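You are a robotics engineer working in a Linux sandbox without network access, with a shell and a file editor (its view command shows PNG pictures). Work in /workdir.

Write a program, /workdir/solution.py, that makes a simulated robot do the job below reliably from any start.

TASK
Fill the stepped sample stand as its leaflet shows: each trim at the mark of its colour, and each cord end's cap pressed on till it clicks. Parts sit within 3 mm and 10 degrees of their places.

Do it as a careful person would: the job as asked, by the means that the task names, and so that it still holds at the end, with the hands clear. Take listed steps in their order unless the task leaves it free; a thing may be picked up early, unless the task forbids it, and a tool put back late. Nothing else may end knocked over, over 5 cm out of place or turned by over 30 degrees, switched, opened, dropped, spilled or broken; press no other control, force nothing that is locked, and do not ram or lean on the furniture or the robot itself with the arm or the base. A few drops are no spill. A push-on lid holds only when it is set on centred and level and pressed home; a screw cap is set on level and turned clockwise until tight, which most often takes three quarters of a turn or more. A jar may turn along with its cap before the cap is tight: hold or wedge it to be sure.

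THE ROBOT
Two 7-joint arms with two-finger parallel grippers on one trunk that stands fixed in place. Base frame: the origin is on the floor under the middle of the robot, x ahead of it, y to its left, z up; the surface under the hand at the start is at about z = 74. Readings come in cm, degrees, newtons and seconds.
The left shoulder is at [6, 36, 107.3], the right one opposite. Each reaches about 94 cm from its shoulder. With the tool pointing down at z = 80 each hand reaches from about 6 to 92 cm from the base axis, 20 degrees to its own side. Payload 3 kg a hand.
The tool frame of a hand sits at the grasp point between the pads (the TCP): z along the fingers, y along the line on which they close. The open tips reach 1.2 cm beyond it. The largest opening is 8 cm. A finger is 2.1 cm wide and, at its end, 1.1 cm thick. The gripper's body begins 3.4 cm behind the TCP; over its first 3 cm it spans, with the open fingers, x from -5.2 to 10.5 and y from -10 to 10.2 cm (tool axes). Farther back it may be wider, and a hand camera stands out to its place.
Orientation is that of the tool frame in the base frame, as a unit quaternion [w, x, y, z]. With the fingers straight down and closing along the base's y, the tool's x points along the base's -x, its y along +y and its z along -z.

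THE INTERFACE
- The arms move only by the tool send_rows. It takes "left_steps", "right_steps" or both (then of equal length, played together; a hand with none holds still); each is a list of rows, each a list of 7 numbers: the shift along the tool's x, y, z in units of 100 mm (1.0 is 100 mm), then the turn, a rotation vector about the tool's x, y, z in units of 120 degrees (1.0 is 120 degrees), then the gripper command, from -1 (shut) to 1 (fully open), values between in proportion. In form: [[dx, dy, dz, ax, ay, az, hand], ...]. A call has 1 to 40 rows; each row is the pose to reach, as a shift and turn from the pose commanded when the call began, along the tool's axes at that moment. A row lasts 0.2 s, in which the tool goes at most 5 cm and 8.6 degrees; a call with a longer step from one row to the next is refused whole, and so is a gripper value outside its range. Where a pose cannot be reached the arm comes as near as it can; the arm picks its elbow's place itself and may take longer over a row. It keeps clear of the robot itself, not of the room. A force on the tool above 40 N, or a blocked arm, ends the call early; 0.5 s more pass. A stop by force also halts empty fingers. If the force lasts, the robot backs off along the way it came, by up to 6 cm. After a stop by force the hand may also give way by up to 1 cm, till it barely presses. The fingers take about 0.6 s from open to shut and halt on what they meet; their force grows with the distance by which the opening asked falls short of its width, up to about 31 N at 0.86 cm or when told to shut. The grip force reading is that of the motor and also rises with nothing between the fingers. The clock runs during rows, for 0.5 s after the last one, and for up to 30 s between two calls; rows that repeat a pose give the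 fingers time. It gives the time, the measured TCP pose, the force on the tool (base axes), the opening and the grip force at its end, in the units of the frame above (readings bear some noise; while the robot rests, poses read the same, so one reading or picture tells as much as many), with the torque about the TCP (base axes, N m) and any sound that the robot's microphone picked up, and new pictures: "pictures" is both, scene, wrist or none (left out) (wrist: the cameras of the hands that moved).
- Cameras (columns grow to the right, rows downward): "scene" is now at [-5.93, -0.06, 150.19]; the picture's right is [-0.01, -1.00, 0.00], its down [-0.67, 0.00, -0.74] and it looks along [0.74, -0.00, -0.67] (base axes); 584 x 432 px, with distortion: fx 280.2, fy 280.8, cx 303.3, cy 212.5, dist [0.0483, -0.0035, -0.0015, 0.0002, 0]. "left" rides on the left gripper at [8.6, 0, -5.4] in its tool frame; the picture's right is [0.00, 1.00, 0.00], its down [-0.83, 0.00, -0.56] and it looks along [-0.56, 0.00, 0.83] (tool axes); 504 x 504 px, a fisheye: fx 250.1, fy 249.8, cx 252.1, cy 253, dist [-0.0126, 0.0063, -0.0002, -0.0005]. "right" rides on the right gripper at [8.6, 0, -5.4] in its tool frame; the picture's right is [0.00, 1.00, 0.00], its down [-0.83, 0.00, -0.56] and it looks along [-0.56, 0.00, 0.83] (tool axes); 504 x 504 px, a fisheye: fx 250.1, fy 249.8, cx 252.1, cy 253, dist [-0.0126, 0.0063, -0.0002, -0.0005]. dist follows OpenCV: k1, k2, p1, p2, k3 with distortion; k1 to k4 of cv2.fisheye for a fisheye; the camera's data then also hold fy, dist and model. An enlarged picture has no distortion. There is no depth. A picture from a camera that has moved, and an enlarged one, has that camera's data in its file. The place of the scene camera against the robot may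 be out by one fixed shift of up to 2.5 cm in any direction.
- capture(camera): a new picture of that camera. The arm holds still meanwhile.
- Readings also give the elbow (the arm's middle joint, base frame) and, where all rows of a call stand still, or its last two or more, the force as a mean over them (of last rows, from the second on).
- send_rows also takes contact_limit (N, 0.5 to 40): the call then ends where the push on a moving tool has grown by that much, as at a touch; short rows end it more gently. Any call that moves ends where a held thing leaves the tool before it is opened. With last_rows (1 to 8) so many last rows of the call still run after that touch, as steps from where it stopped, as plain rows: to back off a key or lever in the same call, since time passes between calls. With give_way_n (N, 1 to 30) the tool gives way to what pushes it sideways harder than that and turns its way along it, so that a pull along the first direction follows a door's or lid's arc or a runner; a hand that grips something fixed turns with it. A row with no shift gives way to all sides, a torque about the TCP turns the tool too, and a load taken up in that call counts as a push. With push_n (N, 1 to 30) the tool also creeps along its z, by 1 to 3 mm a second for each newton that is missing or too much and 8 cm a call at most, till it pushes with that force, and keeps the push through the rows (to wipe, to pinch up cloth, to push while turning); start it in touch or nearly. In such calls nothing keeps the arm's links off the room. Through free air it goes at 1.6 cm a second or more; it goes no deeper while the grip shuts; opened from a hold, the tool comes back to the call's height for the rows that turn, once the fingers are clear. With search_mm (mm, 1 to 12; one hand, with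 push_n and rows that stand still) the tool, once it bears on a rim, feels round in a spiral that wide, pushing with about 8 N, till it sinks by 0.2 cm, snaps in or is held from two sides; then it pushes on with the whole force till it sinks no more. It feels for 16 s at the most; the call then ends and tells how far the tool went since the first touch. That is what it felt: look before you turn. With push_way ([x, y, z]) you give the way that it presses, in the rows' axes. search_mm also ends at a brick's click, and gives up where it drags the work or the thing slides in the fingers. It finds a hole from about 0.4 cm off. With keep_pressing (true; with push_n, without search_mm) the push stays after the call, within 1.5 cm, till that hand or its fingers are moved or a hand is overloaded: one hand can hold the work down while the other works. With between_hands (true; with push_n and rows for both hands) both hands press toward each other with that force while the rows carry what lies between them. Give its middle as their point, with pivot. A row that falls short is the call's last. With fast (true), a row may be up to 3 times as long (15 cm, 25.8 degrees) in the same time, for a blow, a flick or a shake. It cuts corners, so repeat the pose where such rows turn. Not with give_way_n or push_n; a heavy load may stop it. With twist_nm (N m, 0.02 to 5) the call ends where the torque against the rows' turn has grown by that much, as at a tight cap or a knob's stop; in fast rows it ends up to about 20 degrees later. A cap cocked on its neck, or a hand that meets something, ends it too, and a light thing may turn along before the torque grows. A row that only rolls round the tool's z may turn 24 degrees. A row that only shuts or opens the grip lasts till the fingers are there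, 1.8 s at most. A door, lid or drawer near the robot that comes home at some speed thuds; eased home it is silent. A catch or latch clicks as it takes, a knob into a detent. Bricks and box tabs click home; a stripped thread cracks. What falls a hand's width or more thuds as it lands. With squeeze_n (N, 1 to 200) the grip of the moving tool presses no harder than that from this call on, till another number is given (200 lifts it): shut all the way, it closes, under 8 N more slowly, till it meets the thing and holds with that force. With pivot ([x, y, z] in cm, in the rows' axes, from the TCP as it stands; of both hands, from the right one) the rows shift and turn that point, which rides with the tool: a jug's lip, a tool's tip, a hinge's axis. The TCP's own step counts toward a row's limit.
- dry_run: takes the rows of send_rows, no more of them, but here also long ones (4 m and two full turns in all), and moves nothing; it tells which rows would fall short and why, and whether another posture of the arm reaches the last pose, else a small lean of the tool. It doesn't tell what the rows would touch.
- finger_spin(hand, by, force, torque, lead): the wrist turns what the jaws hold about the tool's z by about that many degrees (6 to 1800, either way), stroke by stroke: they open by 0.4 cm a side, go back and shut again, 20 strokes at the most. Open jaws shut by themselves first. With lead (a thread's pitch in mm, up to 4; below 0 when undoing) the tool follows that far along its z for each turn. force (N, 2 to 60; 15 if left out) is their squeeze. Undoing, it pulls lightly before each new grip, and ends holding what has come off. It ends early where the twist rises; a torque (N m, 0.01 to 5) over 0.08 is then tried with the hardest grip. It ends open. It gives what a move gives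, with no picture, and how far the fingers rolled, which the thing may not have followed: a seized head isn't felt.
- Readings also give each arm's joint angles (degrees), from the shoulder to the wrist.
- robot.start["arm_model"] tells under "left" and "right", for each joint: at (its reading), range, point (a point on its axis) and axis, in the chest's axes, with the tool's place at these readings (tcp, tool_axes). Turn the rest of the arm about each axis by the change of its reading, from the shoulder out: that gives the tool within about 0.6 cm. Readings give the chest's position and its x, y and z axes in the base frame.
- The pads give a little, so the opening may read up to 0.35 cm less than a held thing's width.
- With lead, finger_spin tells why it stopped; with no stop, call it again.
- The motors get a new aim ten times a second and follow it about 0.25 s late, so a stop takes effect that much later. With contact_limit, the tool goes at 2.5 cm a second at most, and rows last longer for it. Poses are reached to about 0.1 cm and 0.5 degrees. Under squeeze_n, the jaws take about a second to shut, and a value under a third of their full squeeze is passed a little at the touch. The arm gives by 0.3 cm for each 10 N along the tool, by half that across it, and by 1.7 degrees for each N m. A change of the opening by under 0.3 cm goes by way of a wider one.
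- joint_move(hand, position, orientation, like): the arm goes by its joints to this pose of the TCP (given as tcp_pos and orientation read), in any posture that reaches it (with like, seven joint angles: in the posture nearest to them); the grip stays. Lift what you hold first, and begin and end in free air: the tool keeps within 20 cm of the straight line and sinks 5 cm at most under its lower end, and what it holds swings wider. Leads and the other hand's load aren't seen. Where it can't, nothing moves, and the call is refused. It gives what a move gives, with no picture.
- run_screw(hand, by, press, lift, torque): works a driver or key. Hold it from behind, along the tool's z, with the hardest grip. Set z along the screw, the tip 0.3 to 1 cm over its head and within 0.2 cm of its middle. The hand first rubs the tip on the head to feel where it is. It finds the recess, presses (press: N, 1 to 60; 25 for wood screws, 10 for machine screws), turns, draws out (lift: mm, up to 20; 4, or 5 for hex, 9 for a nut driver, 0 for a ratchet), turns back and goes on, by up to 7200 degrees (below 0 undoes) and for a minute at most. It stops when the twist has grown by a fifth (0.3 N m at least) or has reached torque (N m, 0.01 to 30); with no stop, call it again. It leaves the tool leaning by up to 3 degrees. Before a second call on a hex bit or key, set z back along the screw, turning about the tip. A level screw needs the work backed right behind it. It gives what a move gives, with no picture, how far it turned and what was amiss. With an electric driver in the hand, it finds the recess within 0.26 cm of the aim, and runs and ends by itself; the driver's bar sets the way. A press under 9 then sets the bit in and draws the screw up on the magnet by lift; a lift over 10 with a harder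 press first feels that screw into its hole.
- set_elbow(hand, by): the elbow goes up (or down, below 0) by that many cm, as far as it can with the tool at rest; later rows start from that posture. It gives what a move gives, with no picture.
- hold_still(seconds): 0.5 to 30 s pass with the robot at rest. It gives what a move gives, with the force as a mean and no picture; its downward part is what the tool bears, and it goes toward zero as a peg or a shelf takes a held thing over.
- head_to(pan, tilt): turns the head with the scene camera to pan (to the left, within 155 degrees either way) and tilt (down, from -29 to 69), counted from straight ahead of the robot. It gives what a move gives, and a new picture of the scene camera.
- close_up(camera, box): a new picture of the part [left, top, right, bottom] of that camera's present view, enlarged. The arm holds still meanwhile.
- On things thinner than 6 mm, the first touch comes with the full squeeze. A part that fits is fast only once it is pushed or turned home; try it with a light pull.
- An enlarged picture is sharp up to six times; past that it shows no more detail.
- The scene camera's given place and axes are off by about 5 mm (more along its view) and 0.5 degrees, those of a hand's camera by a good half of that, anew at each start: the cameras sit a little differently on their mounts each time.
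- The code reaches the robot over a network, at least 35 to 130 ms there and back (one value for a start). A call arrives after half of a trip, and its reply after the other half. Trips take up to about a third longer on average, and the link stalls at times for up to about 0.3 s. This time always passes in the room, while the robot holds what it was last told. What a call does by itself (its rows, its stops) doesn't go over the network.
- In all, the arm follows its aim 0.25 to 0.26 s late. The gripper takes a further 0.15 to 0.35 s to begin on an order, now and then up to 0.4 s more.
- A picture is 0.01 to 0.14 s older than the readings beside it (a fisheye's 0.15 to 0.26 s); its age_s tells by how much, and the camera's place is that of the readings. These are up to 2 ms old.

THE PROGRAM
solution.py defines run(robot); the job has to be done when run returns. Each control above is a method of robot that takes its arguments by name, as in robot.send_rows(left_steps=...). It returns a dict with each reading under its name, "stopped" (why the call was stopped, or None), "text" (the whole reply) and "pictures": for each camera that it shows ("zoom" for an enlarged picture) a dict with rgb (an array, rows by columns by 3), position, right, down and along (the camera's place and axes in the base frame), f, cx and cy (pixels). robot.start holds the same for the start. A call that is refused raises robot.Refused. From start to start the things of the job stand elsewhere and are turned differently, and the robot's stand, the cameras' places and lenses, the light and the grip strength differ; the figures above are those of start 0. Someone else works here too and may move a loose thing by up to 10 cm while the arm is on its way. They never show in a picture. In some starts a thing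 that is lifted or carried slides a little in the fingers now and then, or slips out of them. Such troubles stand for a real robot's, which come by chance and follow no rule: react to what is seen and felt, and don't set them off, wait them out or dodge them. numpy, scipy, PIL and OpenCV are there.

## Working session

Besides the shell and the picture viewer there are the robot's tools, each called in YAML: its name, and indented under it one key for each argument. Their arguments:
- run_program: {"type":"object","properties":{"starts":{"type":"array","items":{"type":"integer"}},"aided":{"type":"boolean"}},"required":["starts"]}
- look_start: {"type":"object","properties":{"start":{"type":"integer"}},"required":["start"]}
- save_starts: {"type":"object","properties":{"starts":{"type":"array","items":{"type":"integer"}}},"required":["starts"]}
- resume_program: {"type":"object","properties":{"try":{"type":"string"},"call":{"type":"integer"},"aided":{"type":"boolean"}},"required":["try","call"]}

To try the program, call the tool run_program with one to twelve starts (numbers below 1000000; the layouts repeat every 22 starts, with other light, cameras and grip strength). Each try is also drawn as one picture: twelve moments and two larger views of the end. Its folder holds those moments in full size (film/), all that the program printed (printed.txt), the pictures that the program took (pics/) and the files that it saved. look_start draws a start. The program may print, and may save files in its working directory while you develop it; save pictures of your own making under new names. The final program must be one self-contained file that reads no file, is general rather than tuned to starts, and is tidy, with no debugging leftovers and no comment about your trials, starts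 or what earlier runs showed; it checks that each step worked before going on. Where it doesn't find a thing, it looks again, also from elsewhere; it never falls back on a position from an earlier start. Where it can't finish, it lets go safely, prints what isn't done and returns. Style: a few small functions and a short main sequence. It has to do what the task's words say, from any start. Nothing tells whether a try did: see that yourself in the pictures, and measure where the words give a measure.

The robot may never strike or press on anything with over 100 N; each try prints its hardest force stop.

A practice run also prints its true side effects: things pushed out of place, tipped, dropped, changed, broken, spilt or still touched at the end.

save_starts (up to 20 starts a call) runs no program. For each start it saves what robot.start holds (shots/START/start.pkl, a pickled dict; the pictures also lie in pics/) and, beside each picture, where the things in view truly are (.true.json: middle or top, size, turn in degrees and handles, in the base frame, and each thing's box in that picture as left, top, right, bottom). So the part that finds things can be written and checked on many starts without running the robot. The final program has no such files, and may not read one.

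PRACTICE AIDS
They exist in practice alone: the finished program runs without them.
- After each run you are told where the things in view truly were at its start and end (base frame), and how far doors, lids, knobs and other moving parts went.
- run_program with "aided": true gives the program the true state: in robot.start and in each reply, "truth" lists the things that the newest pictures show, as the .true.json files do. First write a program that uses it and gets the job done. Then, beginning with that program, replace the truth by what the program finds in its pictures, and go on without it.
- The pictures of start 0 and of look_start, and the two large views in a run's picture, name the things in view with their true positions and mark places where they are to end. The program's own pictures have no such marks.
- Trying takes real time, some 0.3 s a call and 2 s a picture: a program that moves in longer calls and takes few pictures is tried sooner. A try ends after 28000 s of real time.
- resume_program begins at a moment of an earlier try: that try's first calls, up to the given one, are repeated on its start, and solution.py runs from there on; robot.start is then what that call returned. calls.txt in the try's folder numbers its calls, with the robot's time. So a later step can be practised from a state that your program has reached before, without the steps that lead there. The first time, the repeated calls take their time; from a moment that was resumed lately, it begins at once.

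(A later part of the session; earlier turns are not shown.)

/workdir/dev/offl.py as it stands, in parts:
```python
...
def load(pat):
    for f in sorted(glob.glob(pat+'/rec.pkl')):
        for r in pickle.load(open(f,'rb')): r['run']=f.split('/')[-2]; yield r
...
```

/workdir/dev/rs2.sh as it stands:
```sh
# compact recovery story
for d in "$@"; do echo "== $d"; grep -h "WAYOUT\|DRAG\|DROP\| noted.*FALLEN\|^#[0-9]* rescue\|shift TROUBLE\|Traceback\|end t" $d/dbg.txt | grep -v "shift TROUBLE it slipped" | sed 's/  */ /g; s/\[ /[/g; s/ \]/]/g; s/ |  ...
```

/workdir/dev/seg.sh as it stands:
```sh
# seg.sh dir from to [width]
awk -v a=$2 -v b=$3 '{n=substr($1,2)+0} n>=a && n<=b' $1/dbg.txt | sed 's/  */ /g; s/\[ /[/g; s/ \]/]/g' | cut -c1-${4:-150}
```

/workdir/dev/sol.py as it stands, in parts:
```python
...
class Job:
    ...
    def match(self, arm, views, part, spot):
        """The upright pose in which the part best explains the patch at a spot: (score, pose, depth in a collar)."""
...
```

run_program:
  starts: [44,45,46,47,48,49,50,51,52,53,54,55]

```text
start 44: the program ran to its end; ended at 773 s after 535 calls; force stops 2, the hardest at 40 N; side effects: none; picture: runs/035_start44/film.png
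truly, at the start (base frame, cm): d-ring middle [67.8, 25.6, 76.2], turned -69.0 degrees; d-ring middle [74.8, 36.5, 76.3], turned -69.0 degrees; d-ring middle [82.4, 31.3, 76.4], turned -69.0 degrees; d-ring middle [65.1, 32.7, 76.6], turned -69.0 degrees; strap slider middle [77.5, 29.4, 76.3], turned -69.0 degrees; strap slider middle [69.9, 34.6, 76.3], turned -69.0 degrees; strap slider middle [79.6, 38.4, 76.3], turned -69.0 degrees; cord end bell middle [80.9, -34.7, 76.2], turned -106.0 degrees; cord end bell middle [83.7, -24.7, 76.2], turned -106.0 degrees; cord end bell middle [82.3, -29.7, 76.2], turned -106.0 degrees; cord bead middle [67.4, -11.2, 75.1], turned -85.0 degrees; cord bead middle [67.9, -3.4, 75.1], turned -69.0 degrees; cord bead middle [64.3, 1.5, 75.1], turned -128.0 degrees; cord end cap middle [76.1, -27.9, 75.8], turned -106.0 degrees; cord end cap middle [74.7, -32.9, 75.8], turned -106.0 degrees; cord end cap middle [77.6, -22.9, 75.8], turned -106.0 degrees
truly, at the end (base frame, cm): d-ring middle [88.7, 12.8, 80.1], turned -90.0 degrees; d-ring middle [88.7, 6.3, 80.2], turned -89.0 degrees; d-ring middle [88.7, -0.6, 80.3], turned -90.0 degrees; d-ring middle [88.7, -8.2, 80.5], turned -90.0 degrees; strap slider middle [83.3, 10.8, 78.6], turned -90.0 degrees; strap slider middle [83.3, 2.4, 78.6], turned -90.0 degrees; strap slider middle [83.2, -6.7, 78.6], turned -90.0 degrees; cord end bell middle [77.3, 14.0, 76.9], turned -98.0 degrees; cord end bell middle [77.4, 9.2, 76.9], turned -75.0 degrees; cord end bell middle [77.3, 4.3, 76.9], turned -106.0 degrees; cord bead middle [77.3, -0.9, 76.7], turned -69.0 degrees; cord bead middle [77.4, -5.6, 76.7], turned -47.0 degrees; cord bead middle [77.3, -10.5, 76.7], turned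 -133.0 degrees; cord end cap middle [77.3, 14.0, 78.6], turned -84.0 degrees; cord end cap middle [77.4, 9.2, 78.6], turned -106.0 degrees; cord end cap middle [77.3, 4.3, 78.6], turned -99.0 degrees

start 45: the program ran to its end; ended at 1504 s after 906 calls; force stops 0; side effects: none; picture: runs/035_start45/film.png
truly, at the start (base frame, cm): d-ring middle [67.9, 31.9, 76.2], turned -103.0 degrees; d-ring middle [79.8, 36.9, 76.3], turned -103.0 degrees; d-ring middle [83.1, 28.3, 76.4], turned -103.0 degrees; d-ring middle [69.7, 39.3, 76.6], turned -103.0 degrees; strap slider middle [78.1, 29.5, 76.3], turned -103.0 degrees; strap slider middle [74.8, 38.1, 76.3], turned -103.0 degrees; strap slider middle [84.9, 35.7, 76.3], turned -103.0 degrees; cord end bell middle [77.6, -31.5, 76.2], turned -83.0 degrees; cord end bell middle [76.3, -21.2, 76.2], turned -83.0 degrees; cord end bell middle [76.9, -26.4, 76.2], turned -83.0 degrees; cord bead middle [62.3, 5.5, 75.1], turned -104.0 degrees; cord bead middle [65.0, 12.2, 75.1], turned -71.0 degrees; cord bead middle [66.9, -4.5, 75.1], turned -93.0 degrees; cord end cap middle [70.6, -27.2, 75.8], turned -83.0 degrees; cord end cap middle [71.2, -32.3, 75.8], turned -83.0 degrees; cord end cap middle [69.9, -22.0, 75.8], turned -83.0 degrees
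truly, at the end (base frame, cm): d-ring middle [88.7, 12.8, 80.1], turned -90.0 degrees; d-ring middle [78.6, 6.5, 76.6], turned 130.0 degrees; d-ring middle [88.7, -0.7, 80.3], turned -90.0 degrees; d-ring middle [88.7, -8.3, 80.5], turned -90.0 degrees; strap slider middle [83.2, 10.7, 78.6], turned -90.0 degrees; strap slider middle [83.2, 2.4, 78.6], turned -90.0 degrees; strap slider middle [83.2, -6.7, 78.6], turned -90.0 degrees; cord end bell middle [77.3, 14.0, 76.9], turned -52.0 degrees; cord end bell middle [77.3, 9.2, 76.9], turned -92.0 degrees; cord end bell middle [77.3, 4.4, 76.9], turned -14.0 degrees; cord bead middle [77.3, -0.8, 76.7], turned -89.0 degrees; cord bead middle [77.3, -5.6, 76.7], turned -55.0 degrees; cord bead middle [77.3, -10.4, 76.7], turned -79.0 degrees; cord end cap middle [77.3, 14.0, 78.6], turned -83.0 degrees; cord end cap middle [77.3, 9.2, 78.6], turned -86.0 degrees; cord end cap middle [77.3, 4.4, 78.6], turned -85.0 degrees
red D-ring: stopped in row 13 (left hand): the held thing left the tool; the commanded pose is now the measured one
red D-ring: the fingers did not get round it
red D-ring: the fingers did not get round it
red D-ring: the fingers did not get round it
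red D-ring: the fingers did not get round it
red D-ring: the fingers did not get round it
red D-ring: the fingers did not get round it
red D-ring: the fingers did not get round it
abort

start 46: the program ran to its end; ended at 763 s after 534 calls; force stops 0; side effects: none; picture: runs/035_start46/film.png
truly, at the start (base frame, cm): d-ring middle [60.3, 24.5, 76.2], turned -87.0 degrees; d-ring middle [70.3, 32.6, 76.3], turned -87.0 degrees; d-ring middle [75.8, 25.3, 76.4], turned -87.0 degrees; d-ring middle [59.9, 32.1, 76.6], turned -87.0 degrees; strap slider middle [70.6, 25.0, 76.3], turned -87.0 degrees; strap slider middle [65.1, 32.4, 76.3], turned -87.0 degrees; strap slider middle [75.5, 32.9, 76.3], turned -87.0 degrees; cord end bell middle [71.2, -30.5, 76.2], turned -108.0 degrees; cord end bell middle [74.4, -20.6, 76.2], turned -108.0 degrees; cord end bell middle [72.8, -25.6, 76.2], turned -108.0 degrees; cord bead middle [62.2, -4.5, 75.1], turned -110.0 degrees; cord bead middle [65.4, 14.0, 75.1], turned -68.0 degrees; cord bead middle [65.0, 7.1, 75.1], turned -126.0 degrees; cord end cap middle [66.7, -23.6, 75.8], turned -108.0 degrees; cord end cap middle [65.1, -28.6, 75.8], turned -108.0 degrees; cord end cap middle [68.3, -18.7, 75.8], turned -108.0 degrees
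truly, at the end (base frame, cm): d-ring middle [88.7, 12.8, 80.1], turned -91.0 degrees; d-ring middle [88.7, 6.4, 80.2], turned -90.0 degrees; d-ring middle [88.7, -0.6, 80.3], turned -90.0 degrees; d-ring middle [88.7, -8.2, 80.5], turned -90.0 degrees; strap slider middle [83.2, 10.8, 78.6], turned -90.0 degrees; strap slider middle [83.2, 2.4, 78.6], turned -90.0 degrees; strap slider middle [83.2, -6.6, 78.6], turned -90.0 degrees; cord end bell middle [77.3, 14.0, 76.9], turned -93.0 degrees; cord end bell middle [77.3, 9.2, 76.9], turned -70.0 degrees; cord end bell middle [77.4, 4.4, 76.9], turned -106.0 degrees; cord bead middle [77.3, -0.8, 76.7], turned -95.0 degrees; cord bead middle [77.3, -5.6, 76.7], turned -46.0 degrees; cord bead middle [77.3, -10.4, 76.7], turned -128.0 degrees; cord end cap middle [77.3, 14.0, 78.6], turned -108.0 degrees; cord end cap middle [77.3, 9.2, 78.6], turned -108.0 degrees; cord end cap middle [77.4, 4.4, 78.6], turned -111.0 degrees

start 47: the program ran to its end; ended at 933 s after 641 calls; force stops 0; side effects: none; picture: runs/035_start47/film.png
truly, at the start (base frame, cm): d-ring middle [69.3, 34.7, 76.2], turned -120.0 degrees; d-ring middle [82.1, 36.0, 76.3], turned -120.0 degrees; d-ring middle [82.7, 26.8, 76.4], turned -120.0 degrees; d-ring middle [73.1, 41.3, 76.6], turned -120.0 degrees; strap slider middle [78.3, 29.4, 76.3], turned -120.0 degrees; strap slider middle [77.6, 38.6, 76.3], turned -120.0 degrees; strap slider middle [86.6, 33.4, 76.3], turned -120.0 degrees; cord end bell middle [82.2, -36.1, 76.2], turned -113.0 degrees; cord end bell middle [86.3, -26.6, 76.2], turned -113.0 degrees; cord end bell middle [84.3, -31.4, 76.2], turned -113.0 degrees; cord bead middle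 [65.4, -5.4, 75.1], turned -78.0 degrees; cord bead middle [67.3, 15.7, 75.1], turned -115.0 degrees; cord bead middle [66.1, -0.8, 75.1], turned -65.0 degrees; cord end cap middle [78.4, -28.8, 75.8], turned -113.0 degrees; cord end cap middle [76.3, -33.6, 75.8], turned -113.0 degrees; cord end cap middle [80.4, -24.1, 75.8], turned -113.0 degrees
truly, at the end (base frame, cm): d-ring middle [88.8, 12.8, 80.1], turned -90.0 degrees; d-ring middle [88.7, 6.4, 80.2], turned -90.0 degrees; d-ring middle [88.7, -0.6, 80.3], turned -90.0 degrees; d-ring middle [88.7, -8.2, 80.5], turned -90.0 degrees; strap slider middle [83.2, 10.8, 78.6], turned -91.0 degrees; strap slider middle [83.2, 2.4, 78.6], turned -90.0 degrees; strap slider middle [83.2, -6.7, 78.6], turned -90.0 degrees; cord end bell middle [77.3, 14.0, 76.9], turned -103.0 degrees; cord end bell middle [77.3, 9.2, 76.9], turned -113.0 degrees; cord end bell middle [77.3, 4.4, 76.9], turned 16.0 degrees; cord bead middle [77.3, -0.8, 76.7], turned -87.0 degrees; cord bead middle [77.3, -5.6, 76.7], turned -86.0 degrees; cord bead middle [77.3, -10.5, 76.7], turned -67.0 degrees; cord end cap middle [77.3, 14.0, 78.6], turned -114.0 degrees; cord end cap middle [77.3, 9.2, 78.6], turned -114.0 degrees; cord end cap middle [77.3, 4.4, 78.6], turned -115.0 degrees
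yellow bell: stopped in row 7 (right hand): the held thing left the tool; the commanded pose is now the measured one
yellow bell: it is no longer where it was

start 48: the program ran to its end; ended at 778 s after 541 calls; force stops 0; side effects: none; picture: runs/035_start48/film.png
truly, at the start (base frame, cm): d-ring middle [64.7, 32.8, 76.2], turned -120.0 degrees; d-ring middle [77.5, 34.2, 76.3], turned -120.0 degrees; d-ring middle [78.2, 25.0, 76.4], turned -120.0 degrees; d-ring middle [68.5, 39.4, 76.6], turned -120.0 degrees; strap slider middle [73.7, 27.6, 76.3], turned -120.0 degrees; strap slider middle [73.0, 36.8, 76.3], turned -120.0 degrees; strap slider middle [82.0, 31.6, 76.3], turned -120.0 degrees; cord end bell middle [77.0, -27.8, 76.2], turned -89.0 degrees; cord end bell middle [76.8, -17.4, 76.2], turned -89.0 degrees; cord end bell middle [76.9, -22.6, 76.2], turned -89.0 degrees; cord bead middle [70.5, -10.3, 75.1], turned -116.0 degrees; cord bead middle [69.7, 12.5, 75.1], turned -98.0 degrees; cord bead middle [69.2, -4.5, 75.1], turned -65.0 degrees; cord end cap middle [70.5, -22.7, 75.8], turned -89.0 degrees; cord end cap middle [70.6, -27.9, 75.8], turned -89.0 degrees; cord end cap middle [70.4, -17.5, 75.8], turned -89.0 degrees
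truly, at the end (base frame, cm): d-ring middle [88.7, 12.8, 80.1], turned -90.0 degrees; d-ring middle [88.8, 6.4, 80.2], turned -90.0 degrees; d-ring middle [88.7, -0.6, 80.3], turned -90.0 degrees; d-ring middle [88.7, -8.2, 80.5], turned -90.0 degrees; strap slider middle [83.2, 10.8, 78.6], turned -90.0 degrees; strap slider middle [83.2, 2.4, 78.6], turned -90.0 degrees; strap slider middle [83.2, -6.7, 78.6], turned -90.0 degrees; cord end bell middle [77.3, 14.0, 76.9], turned -51.0 degrees; cord end bell middle [77.3, 9.2, 76.9], turned -89.0 degrees; cord end bell middle [77.3, 4.4, 76.9], turned -51.0 degrees; cord bead middle [77.3, -0.8, 76.7], turned -93.0 degrees; cord bead middle [77.3, -5.7, 76.7], turned -106.0 degrees; cord bead middle [77.3, -10.5, 76.7], turned -66.0 degrees; cord end cap middle [77.3, 14.0, 78.6], turned -83.0 degrees; cord end cap middle [77.3, 9.2, 78.6], turned -89.0 degrees; cord end cap middle [77.3, 4.4, 78.6], turned -89.0 degrees

start 49: the program ran to its end; ended at 816 s after 579 calls; force stops 0; side effects: none; picture: runs/035_start49/film.png
truly, at the start (base frame, cm): d-ring middle [69.6, 28.2, 76.2], turned -107.0 degrees; d-ring middle [81.7, 32.5, 76.3], turned -107.0 degrees; d-ring middle [84.5, 23.7, 76.4], turned -107.0 degrees; d-ring middle [71.8, 35.5, 76.6], turned -107.0 degrees; strap slider middle [79.6, 25.2, 76.3], turned -107.0 degrees; strap slider middle [76.7, 34.0, 76.3], turned -107.0 degrees; strap slider middle [86.7, 31.0, 76.3], turned -107.0 degrees; cord end bell middle [71.6, -27.8, 76.2], turned -77.0 degrees; cord end bell middle [69.3, -17.7, 76.2], turned -77.0 degrees; cord end bell middle [70.4, -22.8, 76.2], turned -77.0 degrees; cord bead middle [70.6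, -6.4, 75.1], turned -77.0 degrees; cord bead middle [70.3, 14.9, 75.1], turned -64.0 degrees; cord bead middle [69.5, 3.4, 75.1], turned -53.0 degrees; cord end cap middle [64.2, -24.2, 75.8], turned -77.0 degrees; cord end cap middle [65.4, -29.3, 75.8], turned -77.0 degrees; cord end cap middle [63.0, -19.1, 75.8], turned -77.0 degrees
truly, at the end (base frame, cm): d-ring middle [88.7, 12.8, 80.1], turned -90.0 degrees; d-ring middle [88.7, 6.3, 80.2], turned -90.0 degrees; d-ring middle [88.7, -0.6, 80.3], turned -90.0 degrees; d-ring middle [88.7, -8.3, 80.5], turned -90.0 degrees; strap slider middle [83.2, 10.8, 78.6], turned -91.0 degrees; strap slider middle [83.2, 2.4, 78.6], turned -90.0 degrees; strap slider middle [83.2, -6.6, 78.6], turned -90.0 degrees; cord end bell middle [77.4, 14.0, 76.9], turned -40.0 degrees; cord end bell middle [77.3, 9.2, 76.9], turned -75.0 degrees; cord end bell middle [77.4, 4.4, 76.9], turned -47.0 degrees; cord bead middle [77.4, -0.8, 76.7], turned -53.0 degrees; cord bead middle [77.3, -5.6, 76.7], turned -75.0 degrees; cord bead middle [77.3, -10.4, 76.7], turned -53.0 degrees; cord end cap middle [77.4, 14.0, 78.6], turned -77.0 degrees; cord end cap middle [77.3, 9.2, 78.6], turned -46.0 degrees; cord end cap middle [77.4, 4.4, 78.6], turned -77.0 degrees
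blue cap: it is no longer where it was

start 50: the program ran to its end; ended at 799 s after 523 calls; force stops 0; side effects: none; picture: runs/035_start50/film.png
truly, at the start (base frame, cm): d-ring middle [68.6, 23.6, 76.2], turned -55.0 degrees; d-ring middle [72.9, 35.8, 76.3], turned -55.0 degrees; d-ring middle [81.5, 32.5, 76.4], turned -55.0 degrees; d-ring middle [64.3, 29.8, 76.6], turned -55.0 degrees; strap slider middle [77.2, 29.5, 76.3], turned -55.0 degrees; strap slider middle [68.6, 32.8, 76.3], turned -55.0 degrees; strap slider middle [77.1, 38.7, 76.3], turned -55.0 degrees; cord end bell middle [82.8, -31.0, 76.2], turned -121.0 degrees; cord end bell middle [88.2, -22.1, 76.2], turned -121.0 degrees; cord end bell middle [85.5, -26.6, 76.2], turned -121.0 degrees; cord bead middle [61.5, 1.4, 75.1], turned -125.0 degrees; cord bead middle [68.1, 15.1, 75.1], turned -61.0 degrees; cord bead middle [69.4, -7.5, 75.1], turned -109.0 degrees; cord end cap middle [80.0, -23.3, 75.8], turned -121.0 degrees; cord end cap middle [77.3, -27.8, 75.8], turned -121.0 degrees; cord end cap middle [82.7, -18.8, 75.8], turned -121.0 degrees
truly, at the end (base frame, cm): d-ring middle [88.7, 12.8, 80.1], turned -90.0 degrees; d-ring middle [88.7, 6.3, 80.2], turned -90.0 degrees; d-ring middle [88.7, -0.6, 80.3], turned -90.0 degrees; d-ring middle [88.7, -8.3, 80.5], turned -90.0 degrees; strap slider middle [83.2, 10.8, 78.6], turned -90.0 degrees; strap slider middle [83.3, 2.4, 78.6], turned -90.0 degrees; strap slider middle [83.2, -6.7, 78.6], turned -90.0 degrees; cord end bell middle [77.4, 14.0, 76.9], turned -113.0 degrees; cord end bell middle [77.4, 9.2, 76.9], turned -98.0 degrees; cord end bell middle [77.3, 4.4, 76.9],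 turned -121.0 degrees; cord bead middle [77.3, -0.9, 76.7], turned -110.0 degrees; cord bead middle [77.4, -5.6, 76.7], turned -39.0 degrees; cord bead middle [77.3, -10.5, 76.7], turned -93.0 degrees; cord end cap middle [77.4, 14.0, 78.6], turned -120.0 degrees; cord end cap middle [77.4, 9.2, 78.6], turned -121.0 degrees; cord end cap middle [77.3, 4.4, 78.6], turned -118.0 degrees

start 51: the program ran to its end; ended at 677 s after 414 calls; force stops 0; side effects: none; picture: runs/035_start51/film.png
truly, at the start (base frame, cm): d-ring middle [70.0, 23.6, 76.2], turned -73.0 degrees; d-ring middle [77.7, 33.9, 76.3], turned -73.0 degrees; d-ring middle [84.9, 28.1, 76.4], turned -73.0 degrees; d-ring middle [67.8, 30.9, 76.6], turned -73.0 degrees; strap slider middle [79.9, 26.6, 76.3], turned -73.0 degrees; strap slider middle [72.7, 32.4, 76.3], turned -73.0 degrees; strap slider middle [82.7, 35.4, 76.3], turned -73.0 degrees; cord end bell middle [85.0, -30.2, 76.2], turned -96.0 degrees; cord end bell middle [86.1, -19.8, 76.2], turned -96.0 degrees; cord end bell middle [85.5, -25.0, 76.2], turned -96.0 degrees; cord bead middle [67.7, -4.0, 75.1], turned -118.0 degrees; cord bead middle [68.6, 13.1, 75.1], turned -66.0 degrees; cord bead middle [70.5, 1.5, 75.1], turned -114.0 degrees; cord end cap middle [79.2, -24.3, 75.8], turned -96.0 degrees; cord end cap middle [78.6, -29.5, 75.8], turned -96.0 degrees; cord end cap middle [79.7, -19.1, 75.8], turned -96.0 degrees
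truly, at the end (base frame, cm): d-ring middle [88.7, 12.8, 80.1], turned -91.0 degrees; d-ring middle [88.7, 6.4, 80.2], turned -90.0 degrees; d-ring middle [94.7, -4.3, 74.2], turned -119.0 degrees; d-ring middle [88.7, -8.2, 80.5], turned -90.0 degrees; strap slider middle [79.9, 26.6, 76.3], turned -73.0 degrees; strap slider middle [72.7, 32.4, 76.3], turned -73.0 degrees; strap slider middle [82.7, 35.4, 76.3], turned -73.0 degrees; cord end bell middle [85.0, -30.2, 76.2], turned -96.0 degrees; cord end bell middle [86.1, -19.8, 76.2], turned -96.0 degrees; cord end bell middle [85.5, -25.0, 76.2], turned -96.0 degrees; cord bead middle [67.7, -4.0, 75.1], turned -118.0 degrees; cord bead middle [68.6, 13.1, 75.1], turned -66.0 degrees; cord bead middle [70.5, 1.5, 75.1], turned -114.0 degrees; cord end cap middle [79.2, -24.3, 75.8], turned -96.0 degrees; cord end cap middle [78.6, -29.5, 75.8], turned -96.0 degrees; cord end cap middle [79.7, -19.1, 75.8], turned -96.0 degrees
blue D-ring: stopped in row 4 (right hand): the held thing left the tool; the commanded pose is now the measured one
blue D-ring: out of reach
blue D-ring: out of reach
blue D-ring: out of reach
blue D-ring: out of reach
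blue D-ring: no hand can get at it
blue D-ring: no hand can get at it
blue D-ring: no hand can get at it
abort

start 52: the program ran to its end; ended at 792 s after 546 calls; force stops 0; side effects: none; picture: runs/035_start52/film.png
truly, at the start (base frame, cm): d-ring middle [69.0, 25.3, 76.2], turned -80.0 degrees; d-ring middle [77.9, 34.6, 76.3], turned -80.0 degrees; d-ring middle [84.4, 28.1, 76.4], turned -80.0 degrees; d-ring middle [67.7, 32.8, 76.6], turned -80.0 degrees; strap slider middle [79.3, 27.2, 76.3], turned -80.0 degrees; strap slider middle [72.8, 33.7, 76.3], turned -80.0 degrees; strap slider middle [83.0, 35.6, 76.3], turned -80.0 degrees; cord end bell middle [85.7, -30.6, 76.2], turned -62.0 degrees; cord end bell middle [80.8, -21.5, 76.2], turned -62.0 degrees; cord end bell middle [83.3, -26.0, 76.2], turned -62.0 degrees; cord bead middle [63.0, -0.6, 75.1], turned -62.0 degrees; cord bead middle [71.3, 17.4, 75.1], turned -96.0 degrees; cord bead middle [69.7, -2.1, 75.1], turned -89.0 degrees; cord end cap middle [77.6, -29.0, 75.8], turned -62.0 degrees; cord end cap middle [80.0, -33.6, 75.8], turned -62.0 degrees; cord end cap middle [75.2, -24.5, 75.8], turned -62.0 degrees
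truly, at the end (base frame, cm): d-ring middle [88.7, 12.8, 80.1], turned -90.0 degrees; d-ring middle [88.7, 6.3, 80.2], turned -90.0 degrees; d-ring middle [88.7, -0.6, 80.3], turned -90.0 degrees; d-ring middle [88.7, -8.2, 80.5], turned -90.0 degrees; strap slider middle [83.2, 10.7, 78.6], turned -90.0 degrees; strap slider middle [83.2, 2.4, 78.6], turned -90.0 degrees; strap slider middle [83.2, -6.7, 78.6], turned -90.0 degrees; cord end bell middle [77.4, 14.0, 76.9], turned -24.0 degrees; cord end bell middle [77.3, 9.1, 76.9], turned -63.0 degrees; cord end bell middle [77.3, 4.4, 76.9], turned -49.0 degrees; cord bead middle [77.3, -0.8, 76.7], turned -47.0 degrees; cord bead middle [77.3, -5.6, 76.7], turned -74.0 degrees; cord bead middle [77.3, -10.4, 76.7], turned -90.0 degrees; cord end cap middle [77.4, 14.0, 78.6], turned -52.0 degrees; cord end cap middle [77.3, 9.1, 78.6], turned -60.0 degrees; cord end cap middle [77.3, 4.4, 78.6], turned -60.0 degrees

start 53: the program ran to its end; ended at 791 s after 561 calls; force stops 0; side effects: none; picture: runs/035_start53/film.png
truly, at the start (base frame, cm): d-ring middle [60.5, 28.2, 76.2], turned -99.0 degrees; d-ring middle [71.9, 34.1, 76.3], turned -99.0 degrees; d-ring middle [75.9, 25.8, 76.4], turned -99.0 degrees; d-ring middle [61.7, 35.7, 76.6], turned -99.0 degrees; strap slider middle [70.7, 26.6, 76.3], turned -99.0 degrees; strap slider middle [66.8, 34.9, 76.3], turned -99.0 degrees; strap slider middle [77.1, 33.3, 76.3], turned -99.0 degrees; cord end bell middle [83.9, -31.6, 76.2], turned -118.0 degrees; cord end bell middle [88.8, -22.4, 76.2], turned -118.0 degrees; cord end bell middle [86.4, -27.0, 76.2], turned -118.0 degrees; cord bead middle [66.2, -10.1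, 75.1], turned -57.0 degrees; cord bead middle [65.5, 7.6, 75.1], turned -129.0 degrees; cord bead middle [65.0, 0.1, 75.1], turned -76.0 degrees; cord end cap middle [80.7, -24.0, 75.8], turned -118.0 degrees; cord end cap middle [78.3, -28.6, 75.8], turned -118.0 degrees; cord end cap middle [83.2, -19.4, 75.8], turned -118.0 degrees
truly, at the end (base frame, cm): d-ring middle [88.7, 12.8, 80.1], turned -90.0 degrees; d-ring middle [88.7, 6.4, 80.2], turned -90.0 degrees; d-ring middle [88.7, -0.6, 80.3], turned -90.0 degrees; d-ring middle [88.7, -8.2, 80.5], turned -90.0 degrees; strap slider middle [83.2, 10.8, 78.6], turned -90.0 degrees; strap slider middle [83.2, 2.4, 78.6], turned -90.0 degrees; strap slider middle [83.2, -6.6, 78.6], turned -90.0 degrees; cord end bell middle [77.4, 14.0, 76.9], turned -103.0 degrees; cord end bell middle [77.3, 9.2, 76.9], turned -96.0 degrees; cord end bell middle [77.3, 4.4, 76.9], turned -119.0 degrees; cord bead middle [77.3, -0.8, 76.7], turned -35.0 degrees; cord bead middle [77.3, -5.7, 76.7], turned -142.0 degrees; cord bead middle [77.4, -10.5, 76.7], turned -76.0 degrees; cord end cap middle [77.4, 14.0, 78.6], turned -119.0 degrees; cord end cap middle [77.3, 9.2, 78.6], turned -120.0 degrees; cord end cap middle [77.3, 4.4, 78.6], turned -119.0 degrees

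start 54: the program ran to its end; ended at 759 s after 442 calls; force stops 0; side effects: none; picture: runs/035_start54/film.png
truly, at the start (base frame, cm): d-ring middle [67.5, 25.9, 76.2], turned -86.0 degrees; d-ring middle [77.4, 34.2, 76.3], turned -86.0 degrees; d-ring middle [83.1, 26.9, 76.4], turned -86.0 degrees; d-ring middle [67.0, 33.5, 76.6], turned -86.0 degrees; strap slider middle [77.9, 26.6, 76.3], turned -86.0 degrees; strap slider middle [72.2, 33.8, 76.3], turned -86.0 degrees; strap slider middle [82.5, 34.5, 76.3], turned -86.0 degrees; cord end bell middle [78.3, -30.5, 76.2], turned -60.0 degrees; cord end bell middle [73.1, -21.5, 76.2], turned -60.0 degrees; cord end bell middle [75.7, -26.0, 76.2], turned -60.0 degrees; cord bead middle [69.0, -8.0, 75.1], turned -66.0 degrees; cord bead middle [64.6, 11.5, 75.1], turned -117.0 degrees; cord bead middle [69.8, 10.1, 75.1], turned -64.0 degrees; cord end cap middle [70.2, -29.2, 75.8], turned -60.0 degrees; cord end cap middle [72.8, -33.7, 75.8], turned -60.0 degrees; cord end cap middle [67.6, -24.7, 75.8], turned -60.0 degrees
truly, at the end (base frame, cm): d-ring middle [88.7, 6.3, 80.2], turned -91.0 degrees; d-ring middle [90.1, -0.6, 79.4], turned -90.0 degrees; d-ring middle [88.7, -8.2, 80.5], turned -90.0 degrees; strap slider middle [77.9, 26.6, 76.3], turned -86.0 degrees; strap slider middle [72.1, 33.8, 76.3], turned -86.0 degrees; strap slider middle [82.5, 34.5, 76.3], turned -86.0 degrees; cord end bell middle [78.3, -30.5, 76.2], turned -60.0 degrees; cord end bell middle [73.1, -21.5, 76.2], turned -60.0 degrees; cord end bell middle [75.7, -26.0, 76.2], turned -60.0 degrees; cord bead middle [69.0, -8.0, 75.1], turned -66.0 degrees; cord bead middle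 [64.6, 11.5, 75.1], turned -117.0 degrees; cord bead middle [69.8, 10.1, 75.1], turned -64.0 degrees; cord end cap middle [70.2, -29.2, 75.8], turned -60.0 degrees; cord end cap middle [72.8, -33.7, 75.8], turned -60.0 degrees; cord end cap middle [67.6, -24.7, 75.8], turned -60.0 degrees; trim board middle [75.0, 30.2, 74.8], turned -86.0 degrees
blue D-ring: it did not stay in its place
blue D-ring: no hand can get at it
blue D-ring: no hand can get at it
blue D-ring: no hand can get at it
blue D-ring: no hand can get at it
blue D-ring: no hand can get at it
blue D-ring: no hand can get at it
blue D-ring: no hand can get at it
abort

start 55: the program ran to its end; ended at 818 s after 577 calls; force stops 0; side effects: none; picture: runs/035_start55/film.png
truly, at the start (base frame, cm): d-ring middle [62.6, 23.9, 76.2], turned -77.0 degrees; d-ring middle [71.1, 33.6, 76.3], turned -77.0 degrees; d-ring middle [77.9, 27.3, 76.4], turned -77.0 degrees; d-ring middle [61.0, 31.3, 76.6], turned -77.0 degrees; strap slider middle [72.8, 26.2, 76.3], turned -77.0 degrees; strap slider middle [66.0, 32.5, 76.3], turned -77.0 degrees; strap slider middle [76.2, 34.8, 76.3], turned -77.0 degrees; cord end bell middle [82.8, -29.2, 76.2], turned -72.0 degrees; cord end bell middle [79.6, -19.3, 76.2], turned -72.0 degrees; cord end bell middle [81.2, -24.2, 76.2], turned -72.0 degrees; cord bead middle [63.7, -4.4, 75.1], turned -112.0 degrees; cord bead middle [69.0, 11.1, 75.1], turned -113.0 degrees; cord bead middle [66.8, 0.2, 75.1], turned -105.0 degrees; cord end cap middle [75.1, -26.2, 75.8], turned -72.0 degrees; cord end cap middle [76.7, -31.2, 75.8], turned -72.0 degrees; cord end cap middle [73.5, -21.3, 75.8], turned -72.0 degrees
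truly, at the end (base frame, cm): d-ring middle [88.7, 12.7, 80.1], turned -90.0 degrees; d-ring middle [88.7, 6.4, 80.2], turned -90.0 degrees; d-ring middle [88.7, -0.7, 80.3], turned -90.0 degrees; d-ring middle [88.7, -8.2, 80.5], turned -90.0 degrees; strap slider middle [83.2, 10.8, 78.6], turned -91.0 degrees; strap slider middle [83.2, 2.4, 78.6], turned -90.0 degrees; strap slider middle [83.2, -6.6, 78.6], turned -90.0 degrees; cord end bell middle [77.3, 14.0, 76.9], turned -42.0 degrees; cord end bell middle [77.3, 9.2, 76.9], turned -64.0 degrees; cord end bell middle [77.3, 4.3, 76.9], turned -101.0 degrees; cord bead middle [77.3, -0.8, 76.7], turned -97.0 degrees; cord bead middle [77.3, -5.6, 76.7], turned -90.0 degrees; cord bead middle [77.3, -10.5, 76.7], turned -105.0 degrees; cord end cap middle [77.3, 14.0, 78.6], turned -63.0 degrees; cord end cap middle [77.3, 9.2, 78.6], turned -71.0 degrees; cord end cap middle [77.3, 4.3, 78.6], turned -64.0 degrees
yellow cap: it is no longer where it was
```

```bash
cd /workdir; echo 54; n=$(grep -m1 "did not stay" runs/035_start54/dbg.txt | cut -d' ' -f1 | tr -d '#'); sh dev/seg.sh runs/035_start54 $((n-26)) $n 150; echo 51;  n=$(grep -m1 "held thing" runs/035_start51/dbg.txt | cut -d' ' -f1 | tr -d '#'); sh dev/seg.sh runs/035_start51 $((n-10)) $((n+1)) 170 | grep -v TROUBLE; echo 45;  n=$(grep -m1 "held thing" runs/035_start45/dbg.txt | cut -d' ' -f1 | tr -d '#'); sh dev/seg.sh runs/035_start45 $((n-4)) $((n+1)) 170| grep -v TROUBLE;  W=130 sh dev/rs2.sh runs/035_start45 | head -24
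```

```text
54
#194 held blue D-ring sc 0.89 d [0.16 -0. 0.] [0.1 -0.6 0.1] at [85.88 -0.78 80.54] gap 4.12
#196 guard True [0.01 -0.09 0.]
#197 stop right row 13 (right hand): F limit [] [88.45 -0.55 81.88] F [-0.4 0.7 0.5] gap 4.12
#198 guard True [0.03 0.02 -0.09]
#198 pushed 11 [0.03 0.02 -0.09] F [-0.2 -1. 10.5]
#199 stop right row 6 (right hand): it sank and bears again, or is held from two sides; cmd is now the measured one [] [89.1 -0.65 81.09] F [-0.6 -0.6
#199 pushed 11 [0.62 -0.12 -0.7] F [-0.6 -0.6 1.2]
#199 LOWER blue D-ring False [0.65 0.01 -0.16] F [-0.6 -0.6 1.2] [': [0.63, -0.13, -0.72]'] [23 87 -4 29 -48 20 -115]
#203 stand [0. -0. -0.01] 0.16 10
#206 stop right row 24 (right hand): F limit [] [86.3 -0.66 80.78] F [0.4 -0.2 0.7] gap 4.12
#206 touch True [86.3 -0.66 80.78]
#206 FOOT [0. 0. 0.46]
#209 stand [-0.02 -0. 0.01] -0.02 4
#210 held blue D-ring sc 0.73 d [-0.57 0.01 0.] [0. 1.8 0.1] at [85.15 -0.85 80.49] gap 4.12
#212 guard True [-0.04 0.02 0.03]
#213 stop right row 15 (right hand): F limit [] [89.04 -0.68 81.13] F [1.6 0.4 1.] gap 4.12
#214 guard True [0.06 0.05 -0.15]
#214 pushed 11 [0.06 0.05 -0.15] F [6. 1.2 9.1]
#214 LOWER blue D-ring True [0.16 0.05 0.19] F [6. 1.2 9.1] [] [24 87 -7 28 -51 19 -109]
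#216 OFF right [-0.23 -0.18 -0.75] [0. -0.51 0.] [25 77 -8 42 -55 17 -104] []
#219 stand [0.01 -0.01 0.01] 0.18 10
#220 look blue D-ring sc 0.55 d [0.65 0.03 0.] [0. 0. -0.5] at [89.44 -0.67 78.63] gap 5.12
#220 shift TROUBLE it did not stay in its place
51
#182 stand [-0.06 0.03 -0.01] 0.03 5
#183 held blue D-ring sc 0.92 d [-0.03 0.01 0.] [0. 0.6 0.1] at [85.62 -0.91 80.68] gap 4.07
#185 guard True [-0.05 -0.06 0.04]
#186 stop right row 11 (right hand): F limit [] [88.24 -0.65 81.76] F [0.1 0.8 0.7] gap 4.07
#187 guard True [0.03 0.08 -0.01]
#187 pushed 11 [0.03 0.08 -0.01] F [-7. -2.2 10.]
#187 LOWER blue D-ring False [0.02 0.07 0.57] F [-7. -2.2 10.] [] [26 79 -9 41 -52 16 -106]
#190 stop right row 4 (right hand): the held thing left the tool; cmd is now the measured one ['heard: thud'] [86.14 -0.73 83.71] F [0.4 -0.5 -1.] gap 0.01
#191 OFF right [0.07 -0.02 0.91] [-0.34 0.15 0.05] [30 69 -14 57 -57 13 -96] []
45
#156 guard True [-0.1 -0.05 -0.07]
#157 grip 3.42 [79.89 36.83 77.35] F [-0.2 0.1 0.8] [-51 78 57 90 -102 25 -141]
#160 stop left row 13 (left hand): the held thing left the tool; cmd is now the measured one [] [85.66 6.42 83.17] F [0.3 -0.7 -0.3] gap 0.0
== runs/035_start45
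#162 !! stopped in row 13 (left hand): the held thing left the tool; the commanded pose is now the measured one
#186 rescue red D-ring -0.52 left span 2.8 pitch 90 to [-10. -12. -1.35] up 0.0 180
#186 WAYOUT red D-ring -1.46 left from [79.16 5.98 77.2] way [-2.17 1.25 0.]
#198 !! the fingers did not get round it
#225 rescue red D-ring -0.46 left span 2.8 pitch 90 to [-10. -12. -1.35] up 0.0 180
#225 WAYOUT red D-ring -1.00 left from [79.17 5.87 76.84] way [-4.83 1.29 0.]
#234 !! the fingers did not get round it
#258 rescue red D-ring -0.47 left span 3.7 pitch 109 to [-13. -2. -1.35] up 0.0 180
#258 WAYOUT red D-ring -1.01 left from [79.17 5.86 76.8] way [-4.83 1.29 0.]
#270 !! the fingers did not get round it
#297 rescue red D-ring -0.67 left span 3.5 pitch 90 to [-10. -12. -1.35] up 0.0 180
#297 WAYOUT red D-ring -1.16 left from [79.23 5.88 76.8] way [-4.83 1.29 0.]
#306 !! the fingers did not get round it
#330 rescue red D-ring -0.75 left span 2.8 pitch 90 to [-10. -12. -1.35] up 0.0 180
#330 WAYOUT red D-ring -1.11 left from [79.2 5.8 76.83] way [-4.83 1.29 0.]
#335 DRAG red D-ring ended [74.9 6.98]
#353 rescue red D-ring -0.70 left span 3.5 pitch 125 to [-13. -4. -0.51] up -0.3 180
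#353 WAYOUT red D-ring -1.98 left from [78.99 6.08 76.73] way [-7.73 2.07 0.]
#365 !! the fingers did not get round it
#392 rescue red D-ring -0.75 left span 2.8 pitch 90 to [-10. -12. -1.35] up 0.0 180
#392 WAYOUT red D-ring -2.01 left from [78.99 6.07 76.75] way [-7.73 2.07 0.]
#397 DRAG red D-ring ended [71.88 7.92]
#415 rescue red D-ring -0.52 left span 2.8 pitch 90 to [-13. -4. -1.35] up 0.0 180
```

```bash
cd /workdir && cat > dev/lowstat.py <<'E'
import glob,re,sys,numpy as np,collections
A=lambda s:np.array(s.split(),float)
S=collections.defaultdict(list)
for f in sorted(sum((glob.glob(p+'/dbg.txt') for p in sys.argv[1:]),[])):
    cur=None; dropped=set()
    for l in open(f):
        l=re.sub(r'\s+',' ',l)
        m=re.match(r'#\d+ route (\w+ [\w-]+) (\S+) (\w+) .*pitch (\d+).*from \[([^\]]*)\].* to \[([^\]]*)\]',l)
        if m: cur=dict(p=m[1],side=m[3],pitch=int(m[4]),to=A(m[6]),push=0,first=True,f=f.split('/')[1])
        if not cur: continue
        m=re.match(r'#\d+ held .* sc (\S+) d \[([^\]]*)\] \[([^\]]*)\]',l)
        if m: cur['d']=A(m[2]); cur['r']=A(m[3])
        if ' pushed ' in l: cur['push']+=1
        m=re.match(r'#\d+ LOWER \w+ [\w-]+ (\w+) \[([^\]]*)\] F \[([^\]]*)\]',l)
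        if m and cur['first']:
            cur['first']=False; S[(cur['p'],cur['side'],round(cur['to'][0]))].append((m[1]=='True',cur['push'],*A(m[2]),*A(m[3]),cur['d'][0],cur['r'][1],cur['pitch']))
for k,v in sorted(S.items(),key=lambda kv:(-kv[0][2],kv[0])):
    v=np.array(v)
    if len(v)>2: print('%-16s %-5s %2d n=%2d ok %2d direct %2d  dx %+.2f±%.2f dy %+.2f±%.2f Fx %+.1f±%.1f  heldx %+.2f±%.2f lean %+.1f±%.1f pitch %d'%(*k,len(v),v[:,0].sum(),(v[:,1]==0).sum(),v[:,2].mean(),v[:,2].std(),v[:,3].mean(),v[:,3].std(),v[:,5].mean(),v[:,5].std(),v[:,8].mean(),v[:,8].std(),v[:,9].mean(),v[:,9].std(),v[:,10].mean()))
E
python3 dev/lowstat.py 'runs/032_*' 'runs/035_*' 'runs/034_*'; sh dev/seg.sh runs/035_start54 168 193 150
```

```text
black D-ring     left  14 n=24 ok 19 direct  7  dx -0.02±0.10 dy -0.01±0.03 Fx -3.0±3.0  heldx -0.11±0.05 lean +0.0±0.7 pitch 28
blue D-ring      right 14 n=24 ok 19 direct  9  dx -0.01±0.05 dy +0.03±0.04 Fx -3.5±3.7  heldx -0.06±0.04 lean +1.2±0.5 pitch 51
green D-ring     right 14 n=24 ok 22 direct 20  dx -0.02±0.03 dy +0.01±0.04 Fx -0.7±1.9  heldx -0.07±0.04 lean +0.6±0.5 pitch 38
red D-ring       left  14 n=23 ok 23 direct 16  dx -0.01±0.04 dy -0.00±0.04 Fx -1.3±1.9  heldx -0.03±0.04 lean -0.3±0.5 pitch 36
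blue D-ring      left   8 n=23 ok 22 direct 16  dx -0.03±0.04 dy -0.00±0.05 Fx -1.0±1.7  heldx -0.06±0.05 lean -0.2±0.4 pitch 29
green D-ring     left   8 n=14 ok 10 direct  4  dx -0.02±0.07 dy -0.02±0.04 Fx -2.1±2.9  heldx -0.07±0.02 lean +1.4±0.5 pitch 47
orange slider    left   8 n=22 ok 19 direct 13  dx -0.05±0.04 dy -0.01±0.04 Fx -1.4±2.3  heldx -0.09±0.04 lean +1.0±0.7 pitch 24
purple slider    left   8 n=22 ok 14 direct  8  dx -0.02±0.04 dy -0.01±0.04 Fx -3.0±2.8  heldx -0.07±0.03 lean +1.3±0.6 pitch 24
yellow slider    left   8 n=19 ok 13 direct  9  dx -0.01±0.07 dy -0.02±0.05 Fx -2.4±3.3  heldx -0.06±0.04 lean +1.1±0.5 pitch 47
yellow slider    right  8 n= 3 ok  3 direct  2  dx -0.01±0.02 dy -0.03±0.00 Fx -2.3±3.8  heldx -0.03±0.02 lean +1.2±0.6 pitch 34
blue bell        right  2 n=21 ok 19 direct 13  dx -0.02±0.04 dy +0.02±0.03 Fx -1.5±2.4  heldx -0.05±0.04 lean +0.2±0.2 pitch 32
blue cap         right  2 n=21 ok 21 direct 21  dx +0.06±0.04 dy +0.03±0.04 Fx -0.4±1.0  heldx +0.01±0.05 lean -0.0±0.0 pitch 24
green bead       left   2 n=12 ok 12 direct 12  dx -0.00±0.04 dy -0.02±0.03 Fx -0.2±0.7  heldx -0.02±0.05 lean +0.1±0.1 pitch 42
green bead       right  2 n=10 ok 10 direct 10  dx +0.00±0.03 dy +0.02±0.04 Fx -0.1±0.5  heldx +0.01±0.02 lean +0.0±0.1 pitch 45
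orange bead      left   2 n=15 ok 15 direct 15  dx +0.00±0.03 dy -0.00±0.04 Fx +0.2±1.1  heldx +0.03±0.04 lean +0.2±0.2 pitch 40
orange bead      right  2 n= 7 ok  7 direct  7  dx +0.01±0.03 dy +0.00±0.02 Fx +0.1±0.6  heldx +0.07±0.05 lean +0.1±0.2 pitch 42
purple bead      right  2 n=20 ok 20 direct 20  dx +0.01±0.03 dy +0.00±0.03 Fx +0.2±0.6  heldx +0.04±0.03 lean +0.2±0.1 pitch 28
red bell         right  2 n=21 ok 19 direct 14  dx +0.02±0.03 dy +0.00±0.04 Fx -1.3±2.1  heldx -0.01±0.05 lean +0.2±0.1 pitch 35
red cap          right  2 n=21 ok 21 direct 21  dx +0.05±0.06 dy +0.07±0.02 Fx -0.3±0.8  heldx +0.02±0.03 lean -0.0±0.0 pitch 38
yellow bell      right  2 n=21 ok 19 direct 14  dx -0.01±0.04 dy +0.01±0.04 Fx -1.1±2.0  heldx -0.04±0.06 lean +0.3±0.2 pitch 33
yellow cap       right  2 n=22 ok 22 direct 22  dx +0.04±0.05 dy +0.04±0.03 Fx -0.2±0.7  heldx -0.05±0.04 lean -0.0±0.0 pitch 24
#173 look blue D-ring sc 0.90 d [0.06 -0.12 0.] [0. 0. 0.2] at [83.29 2.25 77.15] gap 5.4
#175 guard True [-0.1 0.06 -0.07]
#176 guard True [0.08 0.05 0.05]
#177 grip 4.12 [83.07 2.31 79.73] F [0.3 0.6 -0.3] [35 71 -17 58 -60 13 -88]
#181 stand [-0.03 -0.02 0.02] 0.05 5
#182 held blue D-ring sc 0.91 d [-0.08 0. 0.] [0. 1.3 0.1] at [85.64 -0.77 80.66] gap 4.12
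#184 guard True [-0.04 -0.08 -0.05]
#185 stop right row 8 (right hand): F limit [] [88.56 -0.55 81.86] F [-1. 0. 1.1] gap 4.12
#186 guard True [0.09 -0.01 -0.05]
#186 pushed 11 [0.09 -0.01 -0.05] F [-4.2 -2.1 10.6]
#186 LOWER blue D-ring False [0.09 0.1 0.59] F [-4.2 -2.1 10.6] [] [25 81 -8 38 -52 18 -107]
#187 OFF right [0.03 -0.13 -0.84] [-0.12 -0.26 -0.14] [25 79 -8 41 -52 17 -107] []
#190 stop right row 21 (right hand): F limit [] [86.29 -0.53 81.24] F [0.4 -0.9 0.6] gap 4.12
#190 touch True [86.29 -0.53 81.24]
#190 FOOT [-0. -0. -0.04]
#193 stand [0.03 0. 0.01] -0.00 4
```

```bash
cd /workdir && python3 dev/lowstat.py 'runs/025_*' 'runs/029_*' 'runs/02[678]_*' | cut -c1-140 | head -12; ls shots | head -3; python3 -c "
import json,glob
f=sorted(glob.glob('shots/*/*.true.json')+glob.glob('shots/*/pics/*.true.json'))[0]; d=json.load(open(f)); print(str(d)[:600])"; grep -l "     true" runs/*/dbg.txt | tr '\n' ' '
```

```text
black D-ring     left  14 n=11 ok 11 direct 11  dx -0.06±0.06 dy +0.01±0.05 Fx -0.3±2.7  heldx -0.11±0.05 lean +0.7±1.5 pitch 29
blue D-ring      right 14 n=12 ok 12 direct 12  dx -0.06±0.09 dy +0.00±0.04 Fx -1.2±4.1  heldx -0.04±0.02 lean +0.6±0.5 pitch 52
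green D-ring     right 14 n=14 ok 14 direct 14  dx -0.02±0.06 dy -0.01±0.04 Fx -0.3±0.6  heldx -0.02±0.05 lean -0.0±0.5 pitch 37
red D-ring       left  14 n=12 ok 12 direct 12  dx -0.04±0.11 dy -0.02±0.06 Fx -1.3±2.5  heldx +0.00±0.04 lean -0.5±0.7 pitch 37
blue D-ring      left   8 n=10 ok 10 direct 10  dx -0.04±0.03 dy -0.02±0.05 Fx -2.1±3.9  heldx -0.04±0.04 lean -0.3±0.5 pitch 30
green D-ring     left   8 n= 7 ok  7 direct  7  dx -0.08±0.05 dy +0.02±0.05 Fx -1.9±3.1  heldx -0.06±0.05 lean +1.2±0.7 pitch 46
orange slider    left   8 n=13 ok 11 direct 13  dx -0.05±0.11 dy +0.00±0.05 Fx +0.6±3.0  heldx -0.04±0.14 lean +1.4±1.7 pitch 24
purple slider    left   8 n=14 ok 12 direct 14  dx -0.03±0.14 dy +0.01±0.04 Fx -0.6±1.5  heldx -0.04±0.08 lean +0.8±1.0 pitch 24
yellow slider    left   8 n= 9 ok  9 direct  9  dx -0.08±0.07 dy -0.02±0.05 Fx -1.0±4.1  heldx -0.07±0.02 lean +0.9±0.3 pitch 46
yellow slider    right  8 n= 5 ok  5 direct  5  dx +0.01±0.03 dy +0.01±0.02 Fx -0.5±0.4  heldx +0.01±0.04 lean +1.0±0.6 pitch 26
blue bell        right  2 n=14 ok 13 direct 14  dx -0.03±0.05 dy -0.01±0.06 Fx -0.1±0.8  heldx -0.03±0.07 lean +0.3±0.2 pitch 31
blue cap         right  2 n=14 ok 14 direct 14  dx +0.04±0.06 dy +0.02±0.11 Fx -0.1±0.8  heldx -0.01±0.04 lean -0.0±0.0 pitch 25
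0
1
10
{'time_s': 0.0, 'things': [{'name': 'd-ring', 'centre': [67.8, 25.7, 76.2], 'size': [3.0, 0.5, 2.6], 'yaw': -69.0, 'tilt': 0, 'foot_top_z': [74.9, 77.4], 'box': [243, 295, 261, 308]}, {'name': 'd-ring', 'centre': [74.7, 36.5, 76.3], 'size': [3.5, 0.5, 2.8], 'yaw': -69.0, 'tilt': 0, 'foot_top_z': [74.9, 77.7], 'box': [302, 320, 322, 334]}, {'name': 'd-ring', 'centre': [82.3, 31.3, 76.4], 'size': [4.2, 0.5, 3.1], 'yaw': -69.0, 'tilt': 0, 'foot_top_z': [74.9, 78.0], 'box': [271, 345, 292, 359]}, {'name': 'd-ring', 'centre': [65.0, 32.8, 76.6], 'size': [5.0, 0.5, 3.4], 'yaw': -69.0, 'tilt': 0, 'fo
runs/012_start0/dbg.txt runs/012_start1/dbg.txt runs/012_start2/dbg.txt runs/012_start3/dbg.txt runs/012_start5/dbg.txt runs/012_start7/dbg.txt runs/014_start0/dbg.txt runs/014_start1/dbg.txt runs/014_start3/dbg.txt runs/015_start0/dbg.txt runs/015_start1/dbg.txt runs/015_start2/dbg.txt runs/015_start3/dbg.txt runs/015_start4/dbg.txt runs/015_start5/dbg.txt runs/016_start3/dbg.txt runs/016_start4/dbg.txt runs/016_start6/dbg.txt runs/016_start7/dbg.txt runs/016_start8/dbg.txt runs/017_start10/dbg.txt runs/017_start11/dbg.txt runs/017_start12/dbg.txt runs/017_start13/dbg.txt runs/017_start14/dbg.txt runs/017_start15/dbg.txt runs/017_start16/dbg.txt runs/017_start17/dbg.txt runs/017_start18/dbg.txt runs/017_start19/dbg.txt runs/021_start0/dbg.txt runs/021_start1/dbg.txt runs/021_start2/dbg.txt runs/021_start3/dbg.txt runs/022_start10/dbg.txt runs/022_start4/dbg.txt runs/022_start5/dbg.txt runs/022_start6/dbg.txt runs/022_start7/dbg.txt runs/022_start8/dbg.txt runs/023_start23/dbg.txt runs/023_start24/dbg.txt runs/023_start25/dbg.txt runs/023_start26/dbg.txt runs/023_start27/dbg.txt runs/023_start28/dbg.txt runs/023_start29/dbg.txt runs/023_start30/dbg.txt runs/023_start31/dbg.txt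 runs/023_start32/dbg.txt runs/023_start33/dbg.txt runs/023_start34/dbg.txt runs/024_start0/dbg.txt runs/024_start1/dbg.txt runs/024_start2/dbg.txt runs/024_start3/dbg.txt runs/024_start4/dbg.txt runs/024_start5/dbg.txt runs/024_start6/dbg.txt runs/024_start7/dbg.txt runs/024_start8/dbg.txt runs/024_start9/dbg.txt runs/027_start0/dbg.txt runs/027_start1/dbg.txt runs/028_start2/dbg.txt runs/028_start3/dbg.txt runs/028_start4/dbg.txt runs/028_start5/dbg.txt runs/028_start6/dbg.txt runs/028_start7/dbg.txt runs/028_start8/dbg.txt runs/028_start9/dbg.txt runs/031_start0/dbg.txt runs/031_start1/dbg.txt runs/031_start3/dbg.txt runs/031_start5/dbg.txt 
```

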